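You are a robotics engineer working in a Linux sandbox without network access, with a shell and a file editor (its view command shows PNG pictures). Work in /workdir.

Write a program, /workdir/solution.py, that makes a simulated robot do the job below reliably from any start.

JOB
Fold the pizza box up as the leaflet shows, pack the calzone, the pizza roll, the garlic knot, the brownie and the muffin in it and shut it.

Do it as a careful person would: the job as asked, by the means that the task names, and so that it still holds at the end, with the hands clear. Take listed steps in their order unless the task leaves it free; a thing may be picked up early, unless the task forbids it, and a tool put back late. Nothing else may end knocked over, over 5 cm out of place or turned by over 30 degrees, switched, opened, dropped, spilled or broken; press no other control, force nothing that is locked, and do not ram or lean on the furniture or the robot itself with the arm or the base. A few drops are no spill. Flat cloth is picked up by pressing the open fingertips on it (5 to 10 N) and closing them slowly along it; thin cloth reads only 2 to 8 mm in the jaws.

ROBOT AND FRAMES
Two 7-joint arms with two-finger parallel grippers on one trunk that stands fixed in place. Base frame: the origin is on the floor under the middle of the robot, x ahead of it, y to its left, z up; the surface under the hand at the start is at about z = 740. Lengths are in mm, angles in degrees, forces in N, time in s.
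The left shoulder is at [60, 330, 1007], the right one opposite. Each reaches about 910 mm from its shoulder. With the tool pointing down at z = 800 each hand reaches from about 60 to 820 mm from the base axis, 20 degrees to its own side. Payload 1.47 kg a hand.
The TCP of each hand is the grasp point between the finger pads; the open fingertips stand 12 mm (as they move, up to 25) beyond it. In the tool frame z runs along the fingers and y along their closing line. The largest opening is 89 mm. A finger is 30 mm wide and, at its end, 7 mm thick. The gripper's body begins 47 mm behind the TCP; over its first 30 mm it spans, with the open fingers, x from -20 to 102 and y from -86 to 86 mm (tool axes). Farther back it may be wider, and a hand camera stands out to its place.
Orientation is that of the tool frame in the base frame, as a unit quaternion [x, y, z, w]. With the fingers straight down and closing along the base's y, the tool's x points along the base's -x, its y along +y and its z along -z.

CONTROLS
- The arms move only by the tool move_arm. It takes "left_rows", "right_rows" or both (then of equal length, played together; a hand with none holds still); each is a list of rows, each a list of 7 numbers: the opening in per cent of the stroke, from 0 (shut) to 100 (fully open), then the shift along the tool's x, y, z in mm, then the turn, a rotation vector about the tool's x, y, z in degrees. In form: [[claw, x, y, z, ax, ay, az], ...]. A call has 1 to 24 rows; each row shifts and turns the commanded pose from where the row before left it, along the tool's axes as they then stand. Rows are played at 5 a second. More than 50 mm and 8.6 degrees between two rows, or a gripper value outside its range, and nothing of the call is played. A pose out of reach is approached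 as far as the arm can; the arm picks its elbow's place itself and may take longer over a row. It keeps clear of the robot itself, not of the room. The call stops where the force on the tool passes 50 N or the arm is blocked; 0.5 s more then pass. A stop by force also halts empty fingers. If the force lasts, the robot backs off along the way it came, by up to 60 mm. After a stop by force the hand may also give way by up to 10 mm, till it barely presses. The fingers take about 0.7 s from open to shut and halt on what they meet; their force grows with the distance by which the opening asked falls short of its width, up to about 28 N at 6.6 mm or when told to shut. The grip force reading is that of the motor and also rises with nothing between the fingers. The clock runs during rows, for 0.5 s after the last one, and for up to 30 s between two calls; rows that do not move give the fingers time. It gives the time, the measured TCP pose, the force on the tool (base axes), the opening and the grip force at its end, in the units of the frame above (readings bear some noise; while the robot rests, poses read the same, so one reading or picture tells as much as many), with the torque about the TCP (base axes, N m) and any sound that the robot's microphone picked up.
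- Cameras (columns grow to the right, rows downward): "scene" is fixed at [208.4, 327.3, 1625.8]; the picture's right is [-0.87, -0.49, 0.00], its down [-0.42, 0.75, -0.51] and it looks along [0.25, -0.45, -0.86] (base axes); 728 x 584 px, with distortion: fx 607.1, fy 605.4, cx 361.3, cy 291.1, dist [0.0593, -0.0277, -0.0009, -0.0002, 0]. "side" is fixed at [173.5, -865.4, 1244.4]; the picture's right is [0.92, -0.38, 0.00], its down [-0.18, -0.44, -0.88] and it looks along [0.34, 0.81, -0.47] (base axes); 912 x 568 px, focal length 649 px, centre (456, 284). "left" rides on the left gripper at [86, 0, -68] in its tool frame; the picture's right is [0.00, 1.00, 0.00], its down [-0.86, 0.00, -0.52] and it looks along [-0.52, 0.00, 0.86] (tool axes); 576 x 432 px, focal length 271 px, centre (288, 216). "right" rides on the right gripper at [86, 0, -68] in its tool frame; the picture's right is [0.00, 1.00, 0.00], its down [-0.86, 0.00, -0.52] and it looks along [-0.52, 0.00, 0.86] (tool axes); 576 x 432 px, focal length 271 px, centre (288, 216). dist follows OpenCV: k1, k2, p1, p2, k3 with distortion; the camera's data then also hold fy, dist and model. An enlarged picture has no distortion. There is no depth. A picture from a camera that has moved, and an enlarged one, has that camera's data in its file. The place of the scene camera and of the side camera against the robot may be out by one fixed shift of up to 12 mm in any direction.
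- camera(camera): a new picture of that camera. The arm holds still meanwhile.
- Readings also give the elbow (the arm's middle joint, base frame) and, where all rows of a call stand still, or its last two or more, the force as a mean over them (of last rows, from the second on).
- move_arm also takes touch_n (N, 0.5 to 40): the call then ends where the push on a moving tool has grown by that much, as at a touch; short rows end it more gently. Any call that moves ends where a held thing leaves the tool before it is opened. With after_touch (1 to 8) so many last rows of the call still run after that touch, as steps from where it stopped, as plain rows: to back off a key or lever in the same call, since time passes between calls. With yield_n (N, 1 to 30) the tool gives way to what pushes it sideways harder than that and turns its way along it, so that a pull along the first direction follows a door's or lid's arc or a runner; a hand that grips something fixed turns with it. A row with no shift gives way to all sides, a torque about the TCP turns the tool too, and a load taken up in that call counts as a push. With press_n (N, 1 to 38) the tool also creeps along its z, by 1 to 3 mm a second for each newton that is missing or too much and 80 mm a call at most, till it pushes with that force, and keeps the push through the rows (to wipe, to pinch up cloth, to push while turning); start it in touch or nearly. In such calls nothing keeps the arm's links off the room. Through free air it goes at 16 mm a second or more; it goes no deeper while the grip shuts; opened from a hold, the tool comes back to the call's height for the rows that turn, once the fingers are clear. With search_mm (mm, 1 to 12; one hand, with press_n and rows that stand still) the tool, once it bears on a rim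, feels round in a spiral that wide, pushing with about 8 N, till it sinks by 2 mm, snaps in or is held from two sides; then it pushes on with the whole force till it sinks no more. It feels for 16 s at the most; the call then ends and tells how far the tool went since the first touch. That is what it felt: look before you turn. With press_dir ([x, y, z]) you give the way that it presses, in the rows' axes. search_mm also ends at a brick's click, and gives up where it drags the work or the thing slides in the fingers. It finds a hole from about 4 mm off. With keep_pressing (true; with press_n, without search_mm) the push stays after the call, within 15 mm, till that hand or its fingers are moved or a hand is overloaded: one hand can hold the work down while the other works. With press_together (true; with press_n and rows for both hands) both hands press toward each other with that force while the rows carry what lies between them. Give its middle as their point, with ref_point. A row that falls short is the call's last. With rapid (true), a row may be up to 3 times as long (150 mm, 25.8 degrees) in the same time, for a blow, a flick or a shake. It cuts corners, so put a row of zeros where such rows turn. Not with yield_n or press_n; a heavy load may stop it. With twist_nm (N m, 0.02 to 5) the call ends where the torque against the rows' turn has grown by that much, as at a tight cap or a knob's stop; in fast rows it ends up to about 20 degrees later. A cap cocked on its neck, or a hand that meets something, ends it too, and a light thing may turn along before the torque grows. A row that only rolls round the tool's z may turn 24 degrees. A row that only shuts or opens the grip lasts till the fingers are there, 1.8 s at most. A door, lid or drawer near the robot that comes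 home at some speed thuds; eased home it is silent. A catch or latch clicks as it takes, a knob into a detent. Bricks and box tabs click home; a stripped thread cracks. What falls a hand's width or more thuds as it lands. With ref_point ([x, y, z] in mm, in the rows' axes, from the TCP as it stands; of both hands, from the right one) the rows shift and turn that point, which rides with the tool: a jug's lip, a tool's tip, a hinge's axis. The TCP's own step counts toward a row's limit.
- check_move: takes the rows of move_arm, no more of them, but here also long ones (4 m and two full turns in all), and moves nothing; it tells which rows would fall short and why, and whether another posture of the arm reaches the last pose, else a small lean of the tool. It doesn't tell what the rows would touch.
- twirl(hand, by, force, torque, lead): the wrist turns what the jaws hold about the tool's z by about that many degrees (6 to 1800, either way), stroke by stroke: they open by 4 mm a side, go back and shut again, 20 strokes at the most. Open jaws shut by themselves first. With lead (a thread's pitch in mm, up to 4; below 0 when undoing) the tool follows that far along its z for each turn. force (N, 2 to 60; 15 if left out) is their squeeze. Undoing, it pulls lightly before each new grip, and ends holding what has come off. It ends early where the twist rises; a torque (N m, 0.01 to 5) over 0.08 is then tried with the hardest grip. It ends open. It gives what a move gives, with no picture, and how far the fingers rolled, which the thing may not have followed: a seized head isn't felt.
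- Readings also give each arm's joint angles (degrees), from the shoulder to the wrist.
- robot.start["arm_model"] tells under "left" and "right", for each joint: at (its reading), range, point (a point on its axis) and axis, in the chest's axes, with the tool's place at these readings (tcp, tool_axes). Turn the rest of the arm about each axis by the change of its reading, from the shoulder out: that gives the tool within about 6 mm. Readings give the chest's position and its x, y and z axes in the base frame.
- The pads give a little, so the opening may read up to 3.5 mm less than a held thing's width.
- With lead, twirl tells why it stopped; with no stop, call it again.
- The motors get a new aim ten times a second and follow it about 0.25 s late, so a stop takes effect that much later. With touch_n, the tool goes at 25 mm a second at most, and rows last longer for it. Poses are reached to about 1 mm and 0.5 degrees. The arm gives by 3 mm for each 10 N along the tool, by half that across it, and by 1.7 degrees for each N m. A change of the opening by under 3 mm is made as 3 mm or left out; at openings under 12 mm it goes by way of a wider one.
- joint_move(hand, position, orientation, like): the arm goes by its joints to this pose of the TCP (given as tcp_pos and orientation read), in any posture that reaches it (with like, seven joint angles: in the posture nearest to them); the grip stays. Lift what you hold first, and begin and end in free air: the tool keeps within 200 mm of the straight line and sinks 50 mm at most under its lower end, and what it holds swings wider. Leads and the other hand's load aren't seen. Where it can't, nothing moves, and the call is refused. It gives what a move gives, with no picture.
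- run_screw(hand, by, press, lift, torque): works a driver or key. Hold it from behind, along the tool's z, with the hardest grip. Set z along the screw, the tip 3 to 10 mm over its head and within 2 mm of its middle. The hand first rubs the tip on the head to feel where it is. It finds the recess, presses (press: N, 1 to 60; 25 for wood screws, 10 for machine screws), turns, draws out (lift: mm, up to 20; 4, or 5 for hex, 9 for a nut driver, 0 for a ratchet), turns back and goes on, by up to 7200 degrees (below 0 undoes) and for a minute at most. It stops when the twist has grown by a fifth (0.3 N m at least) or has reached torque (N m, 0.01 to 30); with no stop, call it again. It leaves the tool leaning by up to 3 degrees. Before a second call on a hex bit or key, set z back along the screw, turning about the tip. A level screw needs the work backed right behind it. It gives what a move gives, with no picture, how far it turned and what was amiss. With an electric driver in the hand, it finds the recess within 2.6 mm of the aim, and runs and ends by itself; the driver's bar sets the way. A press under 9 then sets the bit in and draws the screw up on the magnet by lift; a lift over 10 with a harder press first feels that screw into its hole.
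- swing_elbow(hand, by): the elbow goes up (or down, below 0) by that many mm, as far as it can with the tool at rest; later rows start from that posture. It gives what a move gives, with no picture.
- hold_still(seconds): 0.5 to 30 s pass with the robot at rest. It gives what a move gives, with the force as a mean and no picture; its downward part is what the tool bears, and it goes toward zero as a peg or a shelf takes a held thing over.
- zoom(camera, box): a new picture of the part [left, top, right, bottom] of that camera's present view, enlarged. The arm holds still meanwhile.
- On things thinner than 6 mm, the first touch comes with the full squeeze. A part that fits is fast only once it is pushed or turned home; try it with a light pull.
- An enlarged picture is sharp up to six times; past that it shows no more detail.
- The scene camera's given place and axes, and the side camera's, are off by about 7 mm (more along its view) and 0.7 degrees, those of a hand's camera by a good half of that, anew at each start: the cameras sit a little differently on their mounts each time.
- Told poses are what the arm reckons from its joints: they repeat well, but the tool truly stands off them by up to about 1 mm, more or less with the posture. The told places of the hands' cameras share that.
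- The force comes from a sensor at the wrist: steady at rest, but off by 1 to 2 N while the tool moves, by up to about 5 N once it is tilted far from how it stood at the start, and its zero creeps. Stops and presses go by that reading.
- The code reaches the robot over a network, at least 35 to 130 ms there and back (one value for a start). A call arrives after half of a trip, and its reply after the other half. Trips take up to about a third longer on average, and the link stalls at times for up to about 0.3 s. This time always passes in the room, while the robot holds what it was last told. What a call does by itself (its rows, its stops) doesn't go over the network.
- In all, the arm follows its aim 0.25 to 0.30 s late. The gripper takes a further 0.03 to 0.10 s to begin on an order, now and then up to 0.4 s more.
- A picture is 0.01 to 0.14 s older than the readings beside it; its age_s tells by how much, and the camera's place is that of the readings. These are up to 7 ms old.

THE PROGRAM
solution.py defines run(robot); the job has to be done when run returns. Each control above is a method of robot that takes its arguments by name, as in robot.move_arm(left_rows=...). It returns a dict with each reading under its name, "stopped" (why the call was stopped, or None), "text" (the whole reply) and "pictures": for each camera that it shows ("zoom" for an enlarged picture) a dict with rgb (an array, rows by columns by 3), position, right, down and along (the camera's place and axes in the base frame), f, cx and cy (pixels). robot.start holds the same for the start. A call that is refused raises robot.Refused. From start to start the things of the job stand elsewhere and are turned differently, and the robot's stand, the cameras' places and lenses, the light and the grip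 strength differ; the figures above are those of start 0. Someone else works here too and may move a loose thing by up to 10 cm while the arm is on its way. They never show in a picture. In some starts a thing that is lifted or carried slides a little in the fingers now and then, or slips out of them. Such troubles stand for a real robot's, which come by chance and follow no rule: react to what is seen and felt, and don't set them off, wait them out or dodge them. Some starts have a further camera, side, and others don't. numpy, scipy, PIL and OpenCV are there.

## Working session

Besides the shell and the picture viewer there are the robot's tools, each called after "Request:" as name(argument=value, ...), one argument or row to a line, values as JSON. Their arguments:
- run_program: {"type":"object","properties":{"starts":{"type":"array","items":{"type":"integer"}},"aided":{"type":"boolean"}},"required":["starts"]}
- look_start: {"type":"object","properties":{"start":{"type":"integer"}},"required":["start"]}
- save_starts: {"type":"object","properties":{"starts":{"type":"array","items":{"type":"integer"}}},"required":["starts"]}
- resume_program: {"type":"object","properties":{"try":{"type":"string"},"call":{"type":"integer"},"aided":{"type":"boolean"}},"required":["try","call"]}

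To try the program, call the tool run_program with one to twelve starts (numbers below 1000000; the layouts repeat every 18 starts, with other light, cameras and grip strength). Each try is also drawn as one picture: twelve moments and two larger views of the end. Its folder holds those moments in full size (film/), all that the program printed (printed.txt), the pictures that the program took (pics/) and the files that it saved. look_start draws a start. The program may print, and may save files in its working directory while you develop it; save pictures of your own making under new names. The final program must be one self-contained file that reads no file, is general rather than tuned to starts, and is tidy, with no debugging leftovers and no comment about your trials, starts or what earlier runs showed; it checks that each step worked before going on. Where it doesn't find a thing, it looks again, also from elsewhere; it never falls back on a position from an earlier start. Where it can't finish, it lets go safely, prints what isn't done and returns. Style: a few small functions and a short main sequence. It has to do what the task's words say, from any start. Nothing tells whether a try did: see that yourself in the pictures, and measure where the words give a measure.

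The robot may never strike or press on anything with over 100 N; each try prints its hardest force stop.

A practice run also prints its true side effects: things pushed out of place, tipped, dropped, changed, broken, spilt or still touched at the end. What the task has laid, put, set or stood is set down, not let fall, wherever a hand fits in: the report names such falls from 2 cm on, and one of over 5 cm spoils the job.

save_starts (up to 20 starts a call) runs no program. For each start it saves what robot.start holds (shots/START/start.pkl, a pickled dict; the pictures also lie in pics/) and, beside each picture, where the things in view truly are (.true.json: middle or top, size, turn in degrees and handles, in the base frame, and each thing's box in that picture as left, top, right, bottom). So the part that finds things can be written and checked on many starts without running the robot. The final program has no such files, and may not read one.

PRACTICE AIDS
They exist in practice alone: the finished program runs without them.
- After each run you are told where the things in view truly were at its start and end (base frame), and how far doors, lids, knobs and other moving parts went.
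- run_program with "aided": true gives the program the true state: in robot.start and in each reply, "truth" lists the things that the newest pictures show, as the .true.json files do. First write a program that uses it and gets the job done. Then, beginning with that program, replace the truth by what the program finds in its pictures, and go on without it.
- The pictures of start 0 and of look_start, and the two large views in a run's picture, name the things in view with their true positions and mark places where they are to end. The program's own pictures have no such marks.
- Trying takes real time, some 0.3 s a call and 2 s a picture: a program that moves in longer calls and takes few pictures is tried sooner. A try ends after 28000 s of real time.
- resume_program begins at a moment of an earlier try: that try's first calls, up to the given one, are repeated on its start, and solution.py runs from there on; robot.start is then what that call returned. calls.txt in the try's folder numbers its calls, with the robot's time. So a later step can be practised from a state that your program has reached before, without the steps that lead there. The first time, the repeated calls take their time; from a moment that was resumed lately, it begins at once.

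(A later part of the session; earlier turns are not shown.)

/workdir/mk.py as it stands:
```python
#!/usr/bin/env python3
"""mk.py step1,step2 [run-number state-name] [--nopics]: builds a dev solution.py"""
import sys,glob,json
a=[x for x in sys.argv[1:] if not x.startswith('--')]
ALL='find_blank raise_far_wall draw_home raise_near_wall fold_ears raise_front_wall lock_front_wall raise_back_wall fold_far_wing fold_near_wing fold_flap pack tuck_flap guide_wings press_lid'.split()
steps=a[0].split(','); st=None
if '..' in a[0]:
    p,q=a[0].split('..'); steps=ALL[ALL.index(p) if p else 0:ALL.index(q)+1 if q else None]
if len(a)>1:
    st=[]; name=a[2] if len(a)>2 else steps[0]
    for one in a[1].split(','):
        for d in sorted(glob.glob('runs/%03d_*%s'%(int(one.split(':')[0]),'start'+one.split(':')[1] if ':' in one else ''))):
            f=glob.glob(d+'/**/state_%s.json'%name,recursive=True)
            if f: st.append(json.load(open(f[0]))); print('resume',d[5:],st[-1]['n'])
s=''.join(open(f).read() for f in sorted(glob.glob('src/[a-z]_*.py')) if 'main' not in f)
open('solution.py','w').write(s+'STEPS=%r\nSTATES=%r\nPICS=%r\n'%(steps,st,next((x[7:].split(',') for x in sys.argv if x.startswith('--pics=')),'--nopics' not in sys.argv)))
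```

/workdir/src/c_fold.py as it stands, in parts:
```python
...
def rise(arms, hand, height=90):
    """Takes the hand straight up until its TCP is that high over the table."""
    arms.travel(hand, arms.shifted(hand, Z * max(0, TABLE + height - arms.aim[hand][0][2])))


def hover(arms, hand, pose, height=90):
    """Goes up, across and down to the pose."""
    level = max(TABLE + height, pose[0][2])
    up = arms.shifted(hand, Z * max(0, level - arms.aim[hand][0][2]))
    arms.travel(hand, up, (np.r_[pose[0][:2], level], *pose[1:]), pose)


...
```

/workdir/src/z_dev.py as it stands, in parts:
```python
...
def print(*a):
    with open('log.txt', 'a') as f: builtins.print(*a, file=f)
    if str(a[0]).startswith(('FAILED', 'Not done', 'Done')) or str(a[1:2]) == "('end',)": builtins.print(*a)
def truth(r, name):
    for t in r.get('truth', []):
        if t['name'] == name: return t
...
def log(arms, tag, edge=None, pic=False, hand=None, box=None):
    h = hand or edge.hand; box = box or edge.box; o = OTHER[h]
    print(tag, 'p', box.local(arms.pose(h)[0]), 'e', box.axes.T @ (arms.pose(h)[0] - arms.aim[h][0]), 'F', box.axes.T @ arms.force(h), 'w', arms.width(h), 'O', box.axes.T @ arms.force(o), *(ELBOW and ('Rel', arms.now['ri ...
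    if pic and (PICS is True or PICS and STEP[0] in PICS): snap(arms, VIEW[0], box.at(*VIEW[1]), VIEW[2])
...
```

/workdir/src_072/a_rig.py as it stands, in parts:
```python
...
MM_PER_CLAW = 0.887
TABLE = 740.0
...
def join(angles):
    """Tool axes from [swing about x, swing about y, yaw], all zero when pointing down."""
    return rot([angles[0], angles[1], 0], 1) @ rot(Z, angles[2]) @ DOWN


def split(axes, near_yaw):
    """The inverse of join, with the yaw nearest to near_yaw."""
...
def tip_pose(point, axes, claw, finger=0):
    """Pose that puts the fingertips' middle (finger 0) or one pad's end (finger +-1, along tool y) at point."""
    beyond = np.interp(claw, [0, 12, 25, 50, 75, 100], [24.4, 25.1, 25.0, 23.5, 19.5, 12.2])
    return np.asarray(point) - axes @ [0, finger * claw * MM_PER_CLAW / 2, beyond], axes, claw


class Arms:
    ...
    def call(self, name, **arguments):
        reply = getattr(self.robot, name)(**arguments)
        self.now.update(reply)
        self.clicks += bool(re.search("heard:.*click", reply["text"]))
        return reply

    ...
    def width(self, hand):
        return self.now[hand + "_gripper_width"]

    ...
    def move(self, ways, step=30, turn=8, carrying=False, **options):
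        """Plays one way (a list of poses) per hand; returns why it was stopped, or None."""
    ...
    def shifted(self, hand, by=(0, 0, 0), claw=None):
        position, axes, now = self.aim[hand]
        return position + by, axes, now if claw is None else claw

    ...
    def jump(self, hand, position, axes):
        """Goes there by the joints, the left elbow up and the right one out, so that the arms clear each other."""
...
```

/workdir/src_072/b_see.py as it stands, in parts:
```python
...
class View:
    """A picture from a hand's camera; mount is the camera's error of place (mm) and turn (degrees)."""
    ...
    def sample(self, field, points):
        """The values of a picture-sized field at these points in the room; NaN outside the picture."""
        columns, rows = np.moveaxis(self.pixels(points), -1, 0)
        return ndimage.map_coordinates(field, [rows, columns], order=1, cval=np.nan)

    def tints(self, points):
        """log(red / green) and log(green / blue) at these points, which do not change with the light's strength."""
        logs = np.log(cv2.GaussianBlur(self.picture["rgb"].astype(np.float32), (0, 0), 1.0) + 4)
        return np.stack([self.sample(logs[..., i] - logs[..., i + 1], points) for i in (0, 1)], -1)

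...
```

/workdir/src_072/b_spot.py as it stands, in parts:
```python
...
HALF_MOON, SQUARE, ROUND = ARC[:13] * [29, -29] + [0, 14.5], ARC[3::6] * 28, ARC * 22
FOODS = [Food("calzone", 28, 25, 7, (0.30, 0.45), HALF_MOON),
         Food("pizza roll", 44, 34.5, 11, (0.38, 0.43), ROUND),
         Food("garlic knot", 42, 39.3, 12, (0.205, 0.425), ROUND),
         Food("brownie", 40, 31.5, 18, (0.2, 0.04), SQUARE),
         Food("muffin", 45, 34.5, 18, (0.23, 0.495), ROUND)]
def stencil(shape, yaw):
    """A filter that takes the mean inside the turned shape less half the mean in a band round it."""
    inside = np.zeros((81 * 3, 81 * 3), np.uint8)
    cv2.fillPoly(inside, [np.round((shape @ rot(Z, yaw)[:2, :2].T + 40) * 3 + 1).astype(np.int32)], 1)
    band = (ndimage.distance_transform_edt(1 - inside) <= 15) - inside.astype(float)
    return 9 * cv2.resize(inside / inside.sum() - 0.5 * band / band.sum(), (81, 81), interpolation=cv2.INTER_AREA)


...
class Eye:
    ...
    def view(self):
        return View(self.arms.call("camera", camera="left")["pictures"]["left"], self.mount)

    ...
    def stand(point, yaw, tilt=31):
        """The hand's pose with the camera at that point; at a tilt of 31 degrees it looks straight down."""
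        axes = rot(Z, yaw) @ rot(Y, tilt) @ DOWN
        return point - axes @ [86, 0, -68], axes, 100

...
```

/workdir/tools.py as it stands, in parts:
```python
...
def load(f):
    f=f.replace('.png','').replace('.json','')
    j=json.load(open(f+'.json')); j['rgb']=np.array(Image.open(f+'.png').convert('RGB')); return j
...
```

```bash
cd /workdir; grep -v STOPPED runs/077_start19/log.txt | cut -c1-200
```

```text
== exp call 0 t 0.0
Done ['stopped', 'text', 'every row is in reach', 'truth', 'pictures']
 roll 41 1.00 0.00 41.8/1.4 41.8/1.4 41.8/1.4 41.8/1.4 41.8/1.4 41.8/1.4 41.8/1.4 41.8/1.4 41.8/1.4 41.8/1.4 41.8/1.4 41.8/1.4
 roll 39.5 1.10 0.00 40.0/1.5 40.0/1.5 40.0/1.5 40.0/1.5 40.0/1.5 40.0/1.5 40.0/1.5 40.0/1.5 40.0/1.5 40.0/1.5 40.0/1.5 40.0/1.5
 roll 38 0.90 0.00 39.2/2.4 39.2/2.4 39.2/2.4 39.2/2.4 39.2/2.4 39.2/2.4 39.2/2.4 39.2/2.4 39.2/2.4 39.2/2.4 39.2/2.4 39.2/2.4
 roll 36.5 1.80 0.00 !39.2/0.2 39.2/0.2 39.2/0.2 39.2/0.2 39.2/0.2 39.2/0.2 39.2/0.2 39.2/0.2 39.2/0.2 39.2/0.2 39.2/0.2 39.2/0.2
ownie 37 0.90 0.00 36.7/1.6 36.7/1.6 36.7/1.6 36.7/1.6 36.7/1.6 36.7/1.6 36.7/1.6 36.7/1.6 36.7/1.6 36.7/1.6 36.7/1.6 36.7/1.6
ownie 35.5 1.00 0.00 35.3/3.4 35.3/3.4 35.3/3.4 35.3/3.4 35.3/3.4 35.3/3.4 35.3/3.4 35.3/3.4 35.3/3.4 35.3/3.4 35.3/3.4 35.3/3.4
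ownie 34 1.20 0.00 35.3/3.0 35.3/3.0 35.3/3.0 35.3/3.0 35.3/3.0 35.3/3.0 35.3/3.0 35.3/3.0 35.3/3.0 35.3/3.0 35.3/3.0 35.3/3.0
ownie 32.5 1.00 0.00 33.1/6.4 33.1/6.4 33.1/6.4 33.1/6.4 33.1/6.4 33.1/6.4 33.1/6.4 33.1/6.4 33.1/6.4 33.1/6.4 33.1/6.4 33.1/6.4
uffin 42 1.10 0.00 41.8/1.3 41.8/1.3 41.8/1.3 41.8/1.3 41.8/1.3 41.8/1.3 41.8/1.3 41.8/1.3 41.8/1.3 41.8/1.3 41.8/1.3 41.8/1.3
uffin 40.5 0.90 0.00 41.0/1.9 41.0/1.9 41.0/1.9 41.0/1.9 41.0/1.9 41.0/1.9 41.0/1.9 41.0/1.9 41.0/1.9 41.0/1.9 41.0/1.9 41.0/1.9
uffin 39 1.20 0.00 40.0/2.6 40.0/2.6 40.0/2.6 40.0/2.6 40.0/2.6 40.0/2.6 40.0/2.6 40.0/2.6 40.0/2.6 40.0/2.6 40.0/2.6 40.0/2.6
uffin 37.5 1.40 0.00 37.4/3.6 37.4/3.6 37.4/3.6 37.4/3.6 37.4/3.6 37.4/3.6 37.4/3.6 37.4/3.6 37.4/3.6 37.4/3.6 37.4/3.6 37.4/3.6
    after ([458.0, -161.0, 741.0], 176.0, 0) 
== end call 165 t 48.6
```

```bash
cd /workdir; cat > src/y_exp.py <<'E'
def exp(arms, eye):
    arms.jump("right", [330, -450, 1000], join([0, 0, -90]))
    arms.jump("left", *eye.stand(np.array([430, 200, 1040.]), 90)[:2])
    eye.view()
    T = {t['name']: t for t in arms.now['truth']}
    def claw(g, n=3):
        r = arms.call('move_arm', left_rows=[[g / MM_PER_CLAW, 0, 0, 0, 0, 0, 0]] * n)
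        arms.aim['left'] = (*arms.aim['left'][:2], g / MM_PER_CLAW)
        return '%s%.1f/%.1f' % ('!' if r['stopped'] else '', arms.width('left'), arms.now['left_gripper_force'])
    for food in FOODS[1], FOODS[3], FOODS[4]:
        t = T[food.name]
        axes = join([0, 0, t['yaw'] + 270])
        hover(arms, 'left', tip_pose(np.r_[t['centre'][:2], 757], axes, (food.width + 17) / MM_PER_CLAW), 85)
        for less in (3, 4, 5, 6):
            out = []
            for k in range(6):
                out.append(claw(food.width - less))
                if k == 5:
                    r = arms.move({'left': [arms.shifted('left', 12 * Z)]}, 4, carrying=True)
                    arms.call('camera', camera='left')
                    out.append('lift%s %.0f' % ('!' if r else '', truth(arms.now, food.name)['centre'][2] - t['centre'][2]))
                    arms.move({'left': [arms.shifted('left', -12 * Z)]}, 4)
                claw(food.width + 17, 1)
            claw(food.width - 3); f = []
            for k in range(5):
                arms.call('hold_still', seconds=0.5); f.append(arms.now['left_gripper_force'])
            out.append('PROBE %.1f/%.2f' % (arms.width('left'), np.mean(f)))
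            claw(food.width + 17, 1)
            print(food.name[-5:], less, ' '.join(out))
    rise(arms, 'left', 120)
E
./mk.py exp --nopics
```

```text
(no output)
```

Request:
run_program(
  starts=[19,23],
  aided=true,
)

```text
start 19: the program ran to its end; ended at 316 s after 272 calls; force stops 0; side effects: none; picture: runs/078_start19/film.png
truly, at the start (base frame, mm): pizza box middle [458.0, -161.0, 741.0], turned 176.0 degrees; calzone middle [328.0, 196.0, 764.0], turned -84.0 degrees; pizza box inside top [458.0, -162.0, 743.0], turned 176.0 degrees; pizza roll middle [429.0, 211.0, 763.0], turned -84.0 degrees; garlic knot middle [530.0, 222.0, 763.0], turned -84.0 degrees; brownie middle [386.0, 134.0, 763.0], turned -84.0 degrees; muffin middle [487.0, 145.0, 766.0], turned -84.0 degrees; pizza box front wall middle [465.0, -45.0, 741.0], turned to -0.0 degrees (shut 90.0, open 0.0); bread board middle [433.0, 175.0, 746.0], turned -84.0 degrees; pizza box wall top middle [467.0, -20.0, 741.0], turned to 0.0 degrees (shut 90.0, open 0.0); pizza box right side middle [347.0, -154.0, 741.0], turned to 0.0 degrees (shut 90.0, open 0.0); pizza box inner wall middle [468.0, 4.0, 741.0], turned to 0.0 degrees (shut 90.0, open 0.0); pizza box right front ear middle [355.0, -36.0, 741.0], turned to -0.0 degrees (shut 90.0, open 0.0); pizza box left side middle [568.0, -168.0, 741.0], turned to 0.0 degrees (shut 90.0, open 0.0); pizza box left front ear middle [576.0, -50.0, 741.0], turned to -0.0 degrees (shut 90.0, open 0.0); pizza box back wall middle [450.0, -276.0, 741.0], turned to -0.0 degrees (shut 90.0, open 0.0)
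truly, at the end (base frame, mm): pizza box middle [458.0, -161.0, 741.0], turned 176.0 degrees; calzone middle [328.0, 196.0, 764.0], turned -84.0 degrees; pizza box inside top [458.0, -162.0, 743.0], turned 176.0 degrees; pizza roll middle [430.0, 211.0, 763.0], turned -83.0 degrees; garlic knot middle [530.0, 222.0, 763.0], turned -84.0 degrees; brownie middle [386.0, 134.0, 763.0], turned -84.0 degrees; muffin middle [529.0, 163.0, 766.0], turned -81.0 degrees; bread board middle [433.0, 175.0, 746.0], turned -84.0 degrees; pizza box inner wall middle [468.0, 4.0, 741.0], turned to 0.0 degrees (shut 90.0, open 0.0); pizza box wall top middle [467.0, -20.0, 741.0], turned to 0.0 degrees (shut 90.0, open 0.0); dishtowel middle [677.0, 156.0, 768.0], its own corners [[634.0, 176.0, 741.0], [664.0, 237.0, 766.0], [632.0, 220.0, 768.0], [717.0, 38.0, 754.0]], 16% lying open; pizza box front wall middle [465.0, -45.0, 741.0], turned to -0.0 degrees (shut 90.0, open 0.0); pizza box left front ear middle [576.0, -50.0, 741.0], turned to -0.0 degrees (shut 90.0, open 0.0); pizza box right front ear middle [355.0, -36.0, 741.0], turned to -0.0 degrees (shut 90.0, open 0.0); pizza box right lid wing middle [342.0, -383.0, 741.0], turned to 0.0 degrees (shut 90.0, open 0.0); pizza box lid flap middle [436.0, -492.0, 741.0], turned to 0.0 degrees (shut 90.0, open 0.0)
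truly, parts that move: pizza box front wall turns from 90 (shut) to 0 (open) degrees: -0 at the start, -0 to -0 on the way, -0 at the end; pizza box wall top turns from 90 (shut) to 0 (open) degrees: 0 at the start, 0 to 0 on the way, 0 at the end; pizza box right side turns from 90 (shut) to 0 (open) degrees: 0 at the start, 0 to 0 on the way, 0 at the end; pizza box inner wall turns from 90 (shut) to 0 (open) degrees: 0 at the start, 0 to 0 on the way, 0 at the end; pizza box right front ear turns from 90 (shut) to 0 (open) degrees: -0 at the start, -0 to -0 on the way, -0 at the end; pizza box left side turns from 90 (shut) to 0 (open) degrees: 0 at the start, 0 to 0 on the way, 0 at the end; pizza box left front ear turns from 90 (shut) to 0 (open) degrees: -0 at the start, -0 to -0 on the way, -0 at the end; pizza box back wall turns from 90 (shut) to 0 (open) degrees: -0 at the start, -0 to -0 on the way, -0 at the end
== end call 272 t 315.9

start 23: the program ran to its end; ended at 323 s after 272 calls; force stops 0; side effects: none; picture: runs/078_start23/film.png
truly, at the start (base frame, mm): pizza box middle [374.0, -173.0, 741.0], turned 171.0 degrees; calzone middle [301.0, 192.0, 764.0], turned -83.0 degrees; pizza box inside top [374.0, -175.0, 743.0], turned 171.0 degrees; pizza roll middle [402.0, 209.0, 763.0], turned -83.0 degrees; garlic knot middle [503.0, 222.0, 763.0], turned -83.0 degrees; brownie middle [361.0, 131.0, 763.0], turned -83.0 degrees; muffin middle [462.0, 144.0, 766.0], turned -83.0 degrees; pizza box left side middle [484.0, -191.0, 741.0], turned to 0.0 degrees (shut 90.0, open 0.0); pizza box left front ear middle [503.0, -75.0, 741.0], turned to -0.0 degrees (shut 90.0, open 0.0); pizza box front wall middle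 [393.0, -59.0, 741.0], turned to -0.0 degrees (shut 90.0, open 0.0); pizza box wall top middle [397.0, -34.0, 741.0], turned to 0.0 degrees (shut 90.0, open 0.0); pizza box inner wall middle [401.0, -10.0, 741.0], turned to 0.0 degrees (shut 90.0, open 0.0); pizza box left back ear middle [465.0, -304.0, 741.0], turned to 0.0 degrees (shut 90.0, open 0.0); bread board middle [407.0, 173.0, 746.0], turned -83.0 degrees; pizza box back wall middle [356.0, -287.0, 741.0], turned to -0.0 degrees (shut 90.0, open 0.0); pizza box right side middle [265.0, -155.0, 741.0], turned to 0.0 degrees (shut 90.0, open 0.0)
truly, at the end (base frame, mm): pizza box middle [374.0, -173.0, 741.0], turned 171.0 degrees; calzone middle [301.0, 192.0, 764.0], turned -83.0 degrees; pizza box inside top [374.0, -175.0, 743.0], turned 171.0 degrees; pizza roll middle [401.0, 210.0, 763.0], turned -82.0 degrees; garlic knot middle [503.0, 222.0, 763.0], turned -83.0 degrees; brownie middle [360.0, 132.0, 763.0], turned -83.0 degrees; muffin middle [462.0, 145.0, 766.0], turned -82.0 degrees; bread board middle [407.0, 173.0, 746.0], turned -83.0 degrees; pizza box inner wall middle [401.0, -10.0, 741.0], turned to 0.0 degrees (shut 90.0, open 0.0); pizza box wall top middle [397.0, -34.0, 741.0], turned to 0.0 degrees (shut 90.0, open 0.0); dishtowel middle [677.0, 156.0, 768.0], its own corners [[634.0, 176.0, 741.0], [664.0, 237.0, 766.0], [632.0, 220.0, 768.0], [717.0, 38.0, 754.0]], 16% lying open; pizza box front wall middle [393.0, -59.0, 741.0], turned to -0.0 degrees (shut 90.0, open 0.0); pizza box left front ear middle [503.0, -75.0, 741.0], turned to -0.0 degrees (shut 90.0, open 0.0); pizza box lid flap middle [320.0, -501.0, 741.0], turned to 0.0 degrees (shut 90.0, open 0.0);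 pizza box lid middle [338.0, -396.0, 741.0], turned to 0.0 degrees (shut 90.0, open 0.0); pizza box right front ear middle [285.0, -39.0, 741.0], turned to -0.0 degrees (shut 90.0, open 0.0)
truly, parts that move: pizza box left side turns from 90 (shut) to 0 (open) degrees: 0 at the start, 0 to 0 on the way, 0 at the end; pizza box left front ear turns from 90 (shut) to 0 (open) degrees: -0 at the start, -0 to -0 on the way, -0 at the end; pizza box front wall turns from 90 (shut) to 0 (open) degrees: -0 at the start, -0 to -0 on the way, -0 at the end; pizza box wall top turns from 90 (shut) to 0 (open) degrees: 0 at the start, 0 to 0 on the way, 0 at the end; pizza box inner wall turns from 90 (shut) to 0 (open) degrees: 0 at the start, 0 to 0 on the way, 0 at the end; pizza box left back ear turns from 90 (shut) to 0 (open) degrees: 0 at the start, 0 to 0 on the way, 0 at the end; pizza box back wall turns from 90 (shut) to 0 (open) degrees: -0 at the start, -0 to -0 on the way, -0 at the end; pizza box right side turns from 90 (shut) to 0 (open) degrees: 0 at the start, 0 to 0 on the way, 0 at the end
== end call 272 t 322.5
```

```bash
cd /workdir; for d in runs/078_*; do grep -v STOPPED $d/log.txt | cut -c1-200; done
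```

```text
== exp call 0 t 0.0
 roll 3 41.8/1.3 40.3/0.8 40.7/1.0 40.7/1.1 40.7/1.6 40.7/2.1 lift 12 PROBE 40.7/1.18
 roll 4 39.6/2.0 39.6/1.0 39.6/2.1 38.9/2.2 40.0/1.8 40.0/1.8 lift 11 PROBE 40.7/1.30
 roll 5 38.9/2.8 38.9/3.0 !40.0/0.9 39.6/1.2 38.9/1.5 39.2/1.4 lift 11 PROBE 41.0/0.64
 roll 6 38.9/1.8 !38.9/0.5 38.5/1.2 37.4/1.3 38.2/1.2 38.5/1.3 lift 12 PROBE 41.0/0.10
ownie 3 36.7/1.4 37.1/0.9 36.4/1.2 36.7/1.5 36.7/1.4 37.1/1.8 lift 12 PROBE 36.4/1.68
ownie 4 36.0/2.2 36.4/1.8 35.6/1.9 36.4/2.1 36.0/1.7 36.7/1.4 lift 12 PROBE 36.7/1.58
ownie 5 35.6/2.6 !35.6/1.5 34.9/1.4 35.3/0.7 34.9/1.4 34.9/1.3 lift 11 PROBE 36.7/1.20
ownie 6 34.6/1.7 33.5/2.2 33.5/2.6 33.5/2.4 34.6/1.1 33.5/2.0 lift 12 PROBE 37.4/0.44
uffin 3 41.8/0.0 41.8/0.0 41.8/0.0 41.8/0.0 41.8/0.1 41.8/0.0 lift 0 PROBE 41.8/0.00
uffin 4 40.7/0.1 40.7/0.1 40.7/0.0 40.7/0.3 40.7/0.1 40.7/0.0 lift 0 PROBE 41.8/0.08
uffin 5 39.6/0.2 39.6/0.1 39.6/0.0 39.6/0.1 39.6/0.1 39.6/0.0 lift 0 PROBE 42.8/0.04
uffin 6 38.9/0.0 38.9/0.0 38.9/0.1 38.9/0.0 38.5/0.1 38.5/0.1 lift 0 PROBE 42.5/0.04
    after ([458.0, -161.0, 741.0], 176.0, 0) 
== end call 272 t 315.9
== exp call 0 t 0.0
 roll 3 41.4/0.6 40.3/1.2 !42.2/0.2 41.0/0.8 41.4/0.7 40.7/1.1 lift 12 PROBE 40.7/1.34
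 roll 4 40.3/1.2 40.7/1.3 39.5/1.8 39.9/1.7 39.5/1.6 39.5/1.7 lift 11 PROBE 40.7/1.20
 roll 5 38.8/2.3 39.9/2.0 !41.4/0.5 39.5/1.5 39.9/1.6 38.8/1.3 lift 12 PROBE 41.4/0.34
 roll 6 37.6/2.5 38.8/2.2 !39.1/0.9 38.4/1.5 !40.3/0.1 38.0/1.8 lift 11 PROBE 41.4/0.36
ownie 3 36.9/1.6 37.2/1.2 36.9/1.5 37.2/1.3 !37.2/0.8 37.6/0.3 lift 12 PROBE 37.2/1.30
ownie 4 36.5/1.0 35.7/1.1 35.3/2.1 35.7/0.7 35.7/1.2 !36.1/0.4 lift 12 PROBE 37.6/0.64
ownie 5 35.0/1.0 35.0/1.4 35.3/1.2 35.7/0.6 34.6/1.6 34.6/1.8 lift 12 PROBE 37.6/0.44
ownie 6 33.8/1.2 34.6/1.8 33.4/2.1 34.6/1.0 !35.7/2.6 33.8/1.3 lift 12 PROBE 37.2/1.30
uffin 3 42.6/1.4 41.4/1.3 !42.9/0.5 41.4/0.9 41.4/1.4 41.4/0.8 lift 12 PROBE 42.9/0.60
uffin 4 41.4/1.0 41.4/0.9 41.4/1.5 40.7/1.9 41.0/1.8 41.4/1.3 lift 12 PROBE 42.6/0.88
uffin 5 40.3/1.8 40.7/2.2 !41.0/1.8 40.7/1.5 39.9/1.9 40.7/2.2 lift 12 PROBE 42.9/0.54
uffin 6 !39.5/1.0 !39.9/1.2 39.5/1.7 39.1/2.0 39.1/1.8 39.5/1.6 lift 12 PROBE 42.6/0.26
    after ([374.0, -173.0, 741.0], 171.0, 0) 
        bw~-0 lid 0
== end call 272 t 322.5
```

```bash
cd /workdir; rm src/y_exp.py
cat > ev.py <<'E'
import sys,glob,pickle
exec(''.join(open('src/'+f).read() for f in ('a_rig.py','b_see.py','b_spot.py')))
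np.set_printoptions(precision=2,suppress=True,linewidth=200)
def data():
    for f in sorted(glob.glob('runs/*/foods_*.pkl')):
        d=pickle.load(open(f,'rb')); d['f']=f[5:8]+'_'+f.split('start')[1].replace('/foods','')[:-4]; d['view']=View(d['picture'],d['mount']); d['T']={t['name']:t for t in d['truth']}
        d['kind']='hover' if d['span'][0]==40 else 'box' if d['span'][0]==100 else 'board'
        yield d
def crop(d,c,z,n=45):
    grid=np.stack(np.meshgrid(np.arange(c[0]-n,c[0]+n,.5),np.arange(c[1]-n,c[1]+n,.5),z),-1)[:,:,0]
    return np.nan_to_num(np.dstack([d['view'].sample(d['picture']['rgb'][...,i].astype(float),grid) for i in range(3)])).astype(np.uint8)
E
python3 - <<'E'
exec(open('/workdir/ev.py').read())
from PIL import Image
D=list(data()); print(len(D),{k:sum(d['kind']==k for d in D) for k in ('hover','box','board')}, sorted({d['f'][:6] for d in D}))
rows=[]
for s in ('072_49','075_19','075_23','075_54'):
  for kind in ('board','hover','box'):
    r=[]
    for f in FOODS:
        ds=[d for d in D if d['f'].startswith(s) and d['kind']==kind and f.name in d['foods'] and f.name in d['T']]
        if not ds: r.append(np.zeros((180,180,3),np.uint8)); continue
        d=ds[-1]; r.append(crop(d,d['T'][f.name]['centre'],TABLE+d['level']+f.waist))
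    rows.append(np.hstack(r))
im=np.hstack([np.vstack(rows[:6]),np.vstack(rows[6:])]); Image.fromarray(im).resize((1500,900)).save('v/a.png')
E
```

```text
82 {'hover': 33, 'box': 14, 'board': 35} ['066_22', '072_49', '075_19', '075_23', '075_54', '075_57']
```

View /workdir/v/a.png

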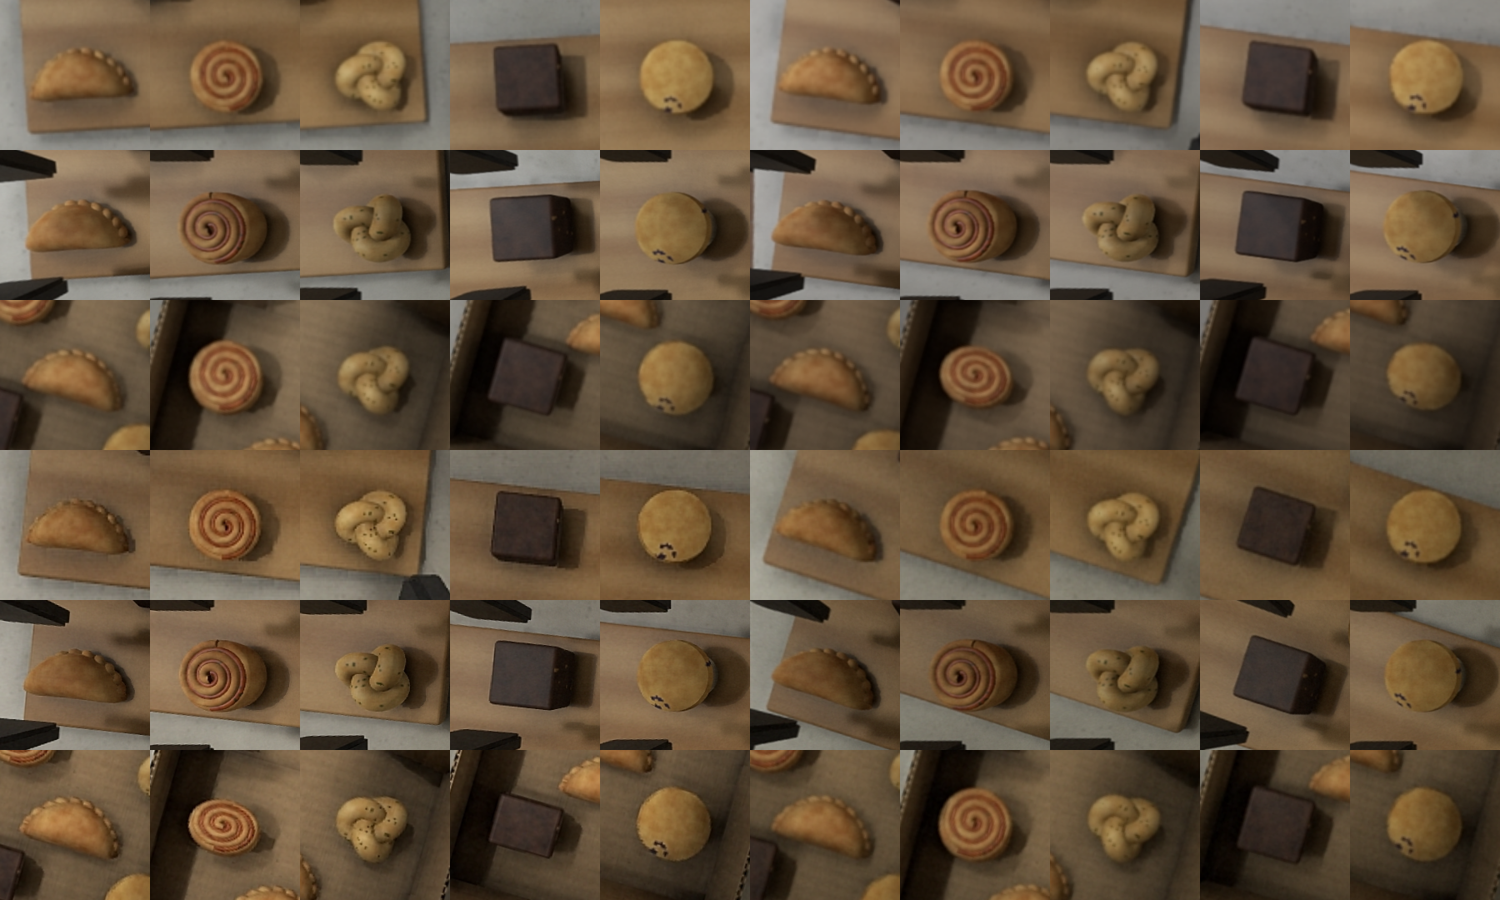

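```bash
cd /workdir; python3 - <<'E'
exec(open('/workdir/ev.py').read())
from PIL import Image
D=list(data())
rows=[]
def tm(d,c,z,n=45):
    grid=np.stack(np.meshgrid(np.arange(c[0]-n,c[0]+n,.5),np.arange(c[1]-n,c[1]+n,.5),z),-1)[:,:,0]
    return np.nan_to_num(d['view'].tints(grid)-d['grey'])
for s in ('072_49','075_19','075_54'):
  for kind in ('board','hover','box'):
    r=[];r2=[]
    for f in FOODS:
        d=[d for d in D if d['f'].startswith(s) and d['kind']==kind and f.name in d['foods'] and f.name in d['T']][-1]
        t=tm(d,d['T'][f.name]['centre'],TABLE+d['level']+f.waist,40)
        r.append(cv2.applyColorMap(np.clip((t.sum(2)-0.2)/0.8*255,0,255).astype(np.uint8),cv2.COLORMAP_JET)[...,::-1])
        r2.append(cv2.applyColorMap(np.clip((t[...,1]-0.0)/0.6*255,0,255).astype(np.uint8),cv2.COLORMAP_JET)[...,::-1])
    rows.append(np.hstack(r+r2))
Image.fromarray(np.vstack(rows)).resize((1200,1080)).save('v/a.png')
E
```

```text
(no output)
```

View /workdir/v/a.png

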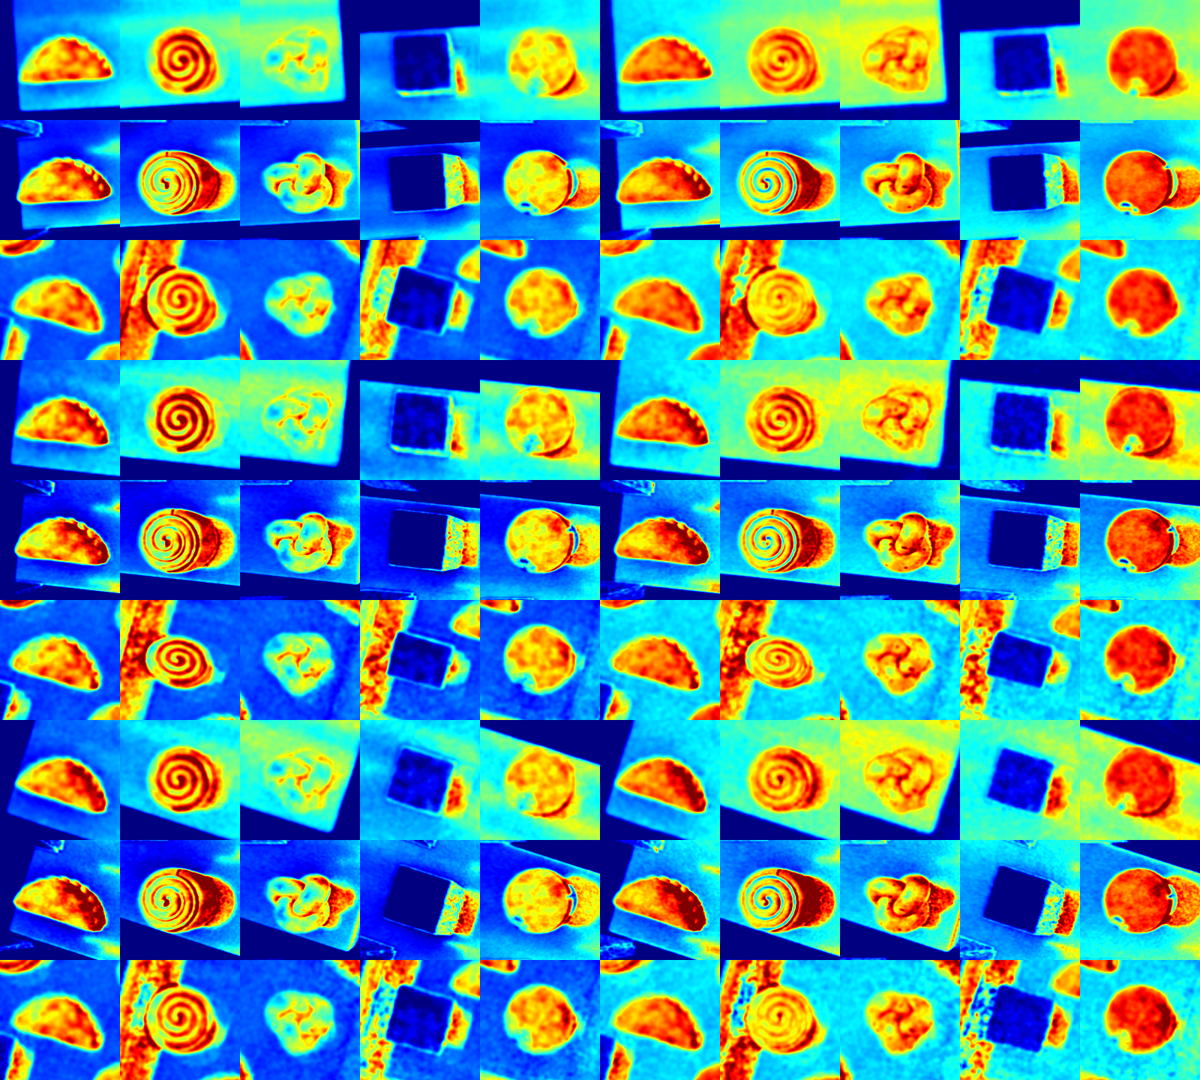

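```bash
cd /workdir; cat > ev2.py <<'E'
exec(open('/workdir/ev.py').read())
D=list(data())
def maps(d,food):
    grid = np.stack(np.meshgrid(*[np.arange(m - s, m + s) for m, s in zip(d['middle'], d['span'])], TABLE + d['level']), -1)[:, :, 0]
    v=d['view']; p=grid+food.waist*Z
    light=v.sample(np.log(cv2.GaussianBlur(v.picture['rgb'][...,0].astype(np.float32),(0,0),1.0)+4),p)
    return grid,np.nan_to_num(v.tints(p)-d['grey']),np.nan_to_num(light-np.nanmedian(light))
M=[(d,f,*maps(d,f)) for d in D for f in FOODS if f.name in d['foods']]
ST={}
def scores(food,tints,light,dark,sauce,wt):
    red, yellow = np.moveaxis(tints, -1, 0); hue = yellow - 1.4 * red
    if food.shape is SQUARE: foodness = np.minimum((-hue - 0.08) / 0.06, (0.24 - yellow) / 0.06)
    else:
        foodness = np.max([(yellow - 0.35) / 0.06, np.minimum((hue - 0.05) / 0.05, (yellow - 0.25) / 0.05),(red-sauce)/0.05],0)
        foodness=np.minimum(foodness,(light+dark)/0.2)
    yaws = np.arange(0, 1 if food.shape is ROUND else 90 if food.shape is SQUARE else 360, 15)
    if food.name not in ST: ST[food.name]=[stencil(food.shape,y) for y in yaws]
    fits = np.array([cv2.filter2D(np.clip(foodness, 0, 1), -1, s) for s in ST[food.name]])
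    mean = np.dstack([cv2.GaussianBlur(part, (0, 0), 6) for part in (red, yellow)])
    return fits.max(axis=0) - wt * np.linalg.norm(mean - food.tint, axis=2)
def ev(*a):
    R={}
    for d,f,grid,t,l in M:
        s=scores(f,t,l,*a); near=np.zeros(s.shape,bool); other=near.copy()
        for n,T in d['T'].items():
            if n in [x.name for x in FOODS]:
                dist=np.linalg.norm(grid[...,:2]-T['centre'][:2],axis=2)
                if n==f.name: near=dist<20
                else: other|=dist<28
        r=R.setdefault((f.name[-4:],d['kind']),[[],[],[],[]])
        if near.sum()>900 and not (d['f'].startswith('075_57') and f.name=='calzone' and d['T']['calzone']['centre'][1]<100):
            at=np.unravel_index(np.where(near,s,-9).argmax(),s.shape); r[0].append(s[at]); r[1].append(np.linalg.norm(grid[at][:2]-d['T'][f.name]['centre'][:2]))
        r[2].append(np.where(near|other,-9,s).max()); r[3].append(np.where(other&~near,s,-9).max())
    print(a)
    for k in ('board','hover','box'):
        print('  ',k,' | '.join('%s %.2f e%.0f f%.2f o%.2f'%(n,min(r[0]),max(r[1]),max(r[2]),max(max(r[3]),0)) for (n,kk),r in R.items() if kk==k))
if __name__=='__main__':
  for a in ((9,9,2),(0.5,9,2),(0.5,0.3,2),(0.7,0.3,2),(0.35,0.3,2),(0.5,0.27,2)): ev(*a)
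E
python3 ev2.py
```

```text
(9, 9, 2)
   board zone 0.78 e4 f0.54 o0.60 | roll 0.71 e3 f0.39 o0.49 | knot 0.71 e4 f0.39 o0.66 | wnie 0.80 e2 f0.60 o0.00 | ffin 0.71 e2 f0.49 o0.71
   hover zone 0.72 e3 f0.51 o0.26 | roll 0.48 e11 f0.31 o0.00 | knot 0.66 e4 f0.38 o0.00 | wnie 0.57 e3 f0.26 o0.00 | ffin 0.82 e2 f0.50 o0.00
   box zone 0.88 e2 f0.69 o0.63 | roll 0.51 e7 f0.55 o0.54 | knot 0.76 e2 f0.37 o0.68 | wnie 0.74 e3 f0.32 o0.00 | ffin 0.81 e2 f0.45 o0.71
(0.5, 9, 2)
   board zone 0.74 e3 f0.47 o0.60 | roll 0.77 e1 f0.26 o0.54 | knot 0.71 e4 f0.34 o0.74 | wnie 0.80 e2 f0.60 o0.00 | ffin 0.81 e1 f0.34 o0.68
   hover zone 0.59 e4 f0.32 o0.00 | roll 0.22 e10 f0.05 o0.00 | knot 0.57 e4 f0.14 o0.00 | wnie 0.57 e3 f0.26 o0.00 | ffin 0.84 e3 f0.22 o0.00
   box zone 0.88 e2 f0.48 o0.61 | roll 0.56 e5 f0.24 o0.58 | knot 0.72 e3 f0.20 o0.72 | wnie 0.74 e3 f0.32 o0.00 | ffin 0.83 e2 f0.24 o0.68
(0.5, 0.3, 2)
   board zone 0.74 e3 f0.47 o0.60 | roll 0.78 e1 f0.26 o0.54 | knot 0.71 e4 f0.34 o0.74 | wnie 0.80 e2 f0.60 o0.00 | ffin 0.81 e1 f0.34 o0.68
   hover zone 0.59 e4 f0.32 o0.00 | roll 0.50 e5 f0.08 o0.00 | knot 0.57 e4 f0.14 o0.00 | wnie 0.57 e3 f0.26 o0.00 | ffin 0.84 e3 f0.22 o0.00
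   box zone 0.88 e2 f0.48 o0.61 | roll 0.59 e5 f0.24 o0.58 | knot 0.72 e3 f0.20 o0.72 | wnie 0.74 e3 f0.32 o0.00 | ffin 0.83 e2 f0.24 o0.68
(0.7, 0.3, 2)
   board zone 0.78 e4 f0.51 o0.60 | roll 0.74 e2 f0.31 o0.51 | knot 0.67 e4 f0.37 o0.72 | wnie 0.80 e2 f0.60 o0.00 | ffin 0.75 e2 f0.42 o0.68
   hover zone 0.71 e2 f0.42 o0.00 | roll 0.58 e3 f0.18 o0.00 | knot 0.67 e3 f0.20 o0.00 | wnie 0.57 e3 f0.26 o0.00 | ffin 0.85 e2 f0.28 o0.00
   box zone 0.88 e2 f0.48 o0.61 | roll 0.59 e4 f0.27 o0.57 | knot 0.73 e3 f0.24 o0.71 | wnie 0.74 e3 f0.32 o0.00 | ffin 0.83 e2 f0.25 o0.69
(0.35, 0.3, 2)
   board zone 0.67 e4 f0.40 o0.59 | roll 0.78 e1 f0.25 o0.56 | knot 0.69 e4 f0.32 o0.77 | wnie 0.80 e2 f0.60 o0.00 | ffin 0.84 e2 f0.29 o0.68
   hover zone 0.48 e4 f0.23 o0.00 | roll 0.34 e5 f0.01 o0.00 | knot 0.45 e6 f0.08 o0.00 | wnie 0.57 e3 f0.26 o0.00 | ffin 0.77 e3 f0.19 o0.00
   box zone 0.87 e2 f0.48 o0.60 | roll 0.59 e3 f0.23 o0.59 | knot 0.71 e3 f0.12 o0.74 | wnie 0.74 e3 f0.32 o0.00 | ffin 0.83 e2 f0.22 o0.67
(0.5, 0.27, 2)
   board zone 0.74 e3 f0.47 o0.60 | roll 0.79 e1 f0.26 o0.54 | knot 0.71 e4 f0.34 o0.74 | wnie 0.80 e2 f0.60 o0.00 | ffin 0.81 e1 f0.34 o0.68
   hover zone 0.61 e4 f0.32 o0.00 | roll 0.58 e5 f0.08 o0.00 | knot 0.57 e4 f0.14 o0.00 | wnie 0.57 e3 f0.26 o0.00 | ffin 0.84 e3 f0.22 o0.00
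   box zone 0.88 e2 f0.48 o0.61 | roll 0.65 e3 f0.25 o0.58 | knot 0.72 e3 f0.20 o0.72 | wnie 0.74 e3 f0.32 o0.00 | ffin 0.83 e2 f0.24 o0.68
```

```bash
cd /workdir; python3 - <<'E'
exec(open('/workdir/ev2.py').read().split("if __name__")[0])
for a in ((0.6,0.27,2),(0.6,0.27,3)): ev(*a)
E
grep -h -E "REACH|SHORT|refused" runs/07[245]_*/log.txt | cut -c1-220 | sort | uniq -c | sort -rn | head -12; grep -l "out of reach" runs/*/printed.txt | head -3
```

```text
(0.6, 0.27, 2)
   board zone 0.78 e4 f0.50 o0.60 | roll 0.77 e2 f0.29 o0.52 | knot 0.70 e4 f0.35 o0.73 | wnie 0.80 e2 f0.60 o0.00 | ffin 0.78 e1 f0.38 o0.68
   hover zone 0.67 e2 f0.38 o0.00 | roll 0.63 e4 f0.13 o0.00 | knot 0.63 e3 f0.17 o0.00 | wnie 0.57 e3 f0.26 o0.00 | ffin 0.85 e3 f0.24 o0.00
   box zone 0.88 e2 f0.48 o0.61 | roll 0.65 e2 f0.27 o0.58 | knot 0.73 e3 f0.22 o0.72 | wnie 0.74 e3 f0.32 o0.00 | ffin 0.83 e2 f0.25 o0.69
(0.6, 0.27, 3)
   board zone 0.75 e3 f0.49 o0.52 | roll 0.73 e2 f0.25 o0.43 | knot 0.67 e4 f0.33 o0.66 | wnie 0.75 e2 f0.60 o0.00 | ffin 0.76 e1 f0.36 o0.62
   hover zone 0.64 e4 f0.36 o0.00 | roll 0.55 e4 f0.08 o0.00 | knot 0.61 e3 f0.15 o0.00 | wnie 0.44 e3 f0.19 o0.00 | ffin 0.82 e3 f0.21 o0.00
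   box zone 0.86 e2 f0.48 o0.54 | roll 0.64 e5 f0.23 o0.42 | knot 0.70 e3 f0.15 o0.63 | wnie 0.74 e3 f0.24 o0.00 | ffin 0.82 e2 f0.21 o0.64
      1 REACH left hand o  row 2 (row 2: the arm would meet the other arm; short by 32.0 mm and 0.0 degrees)
```

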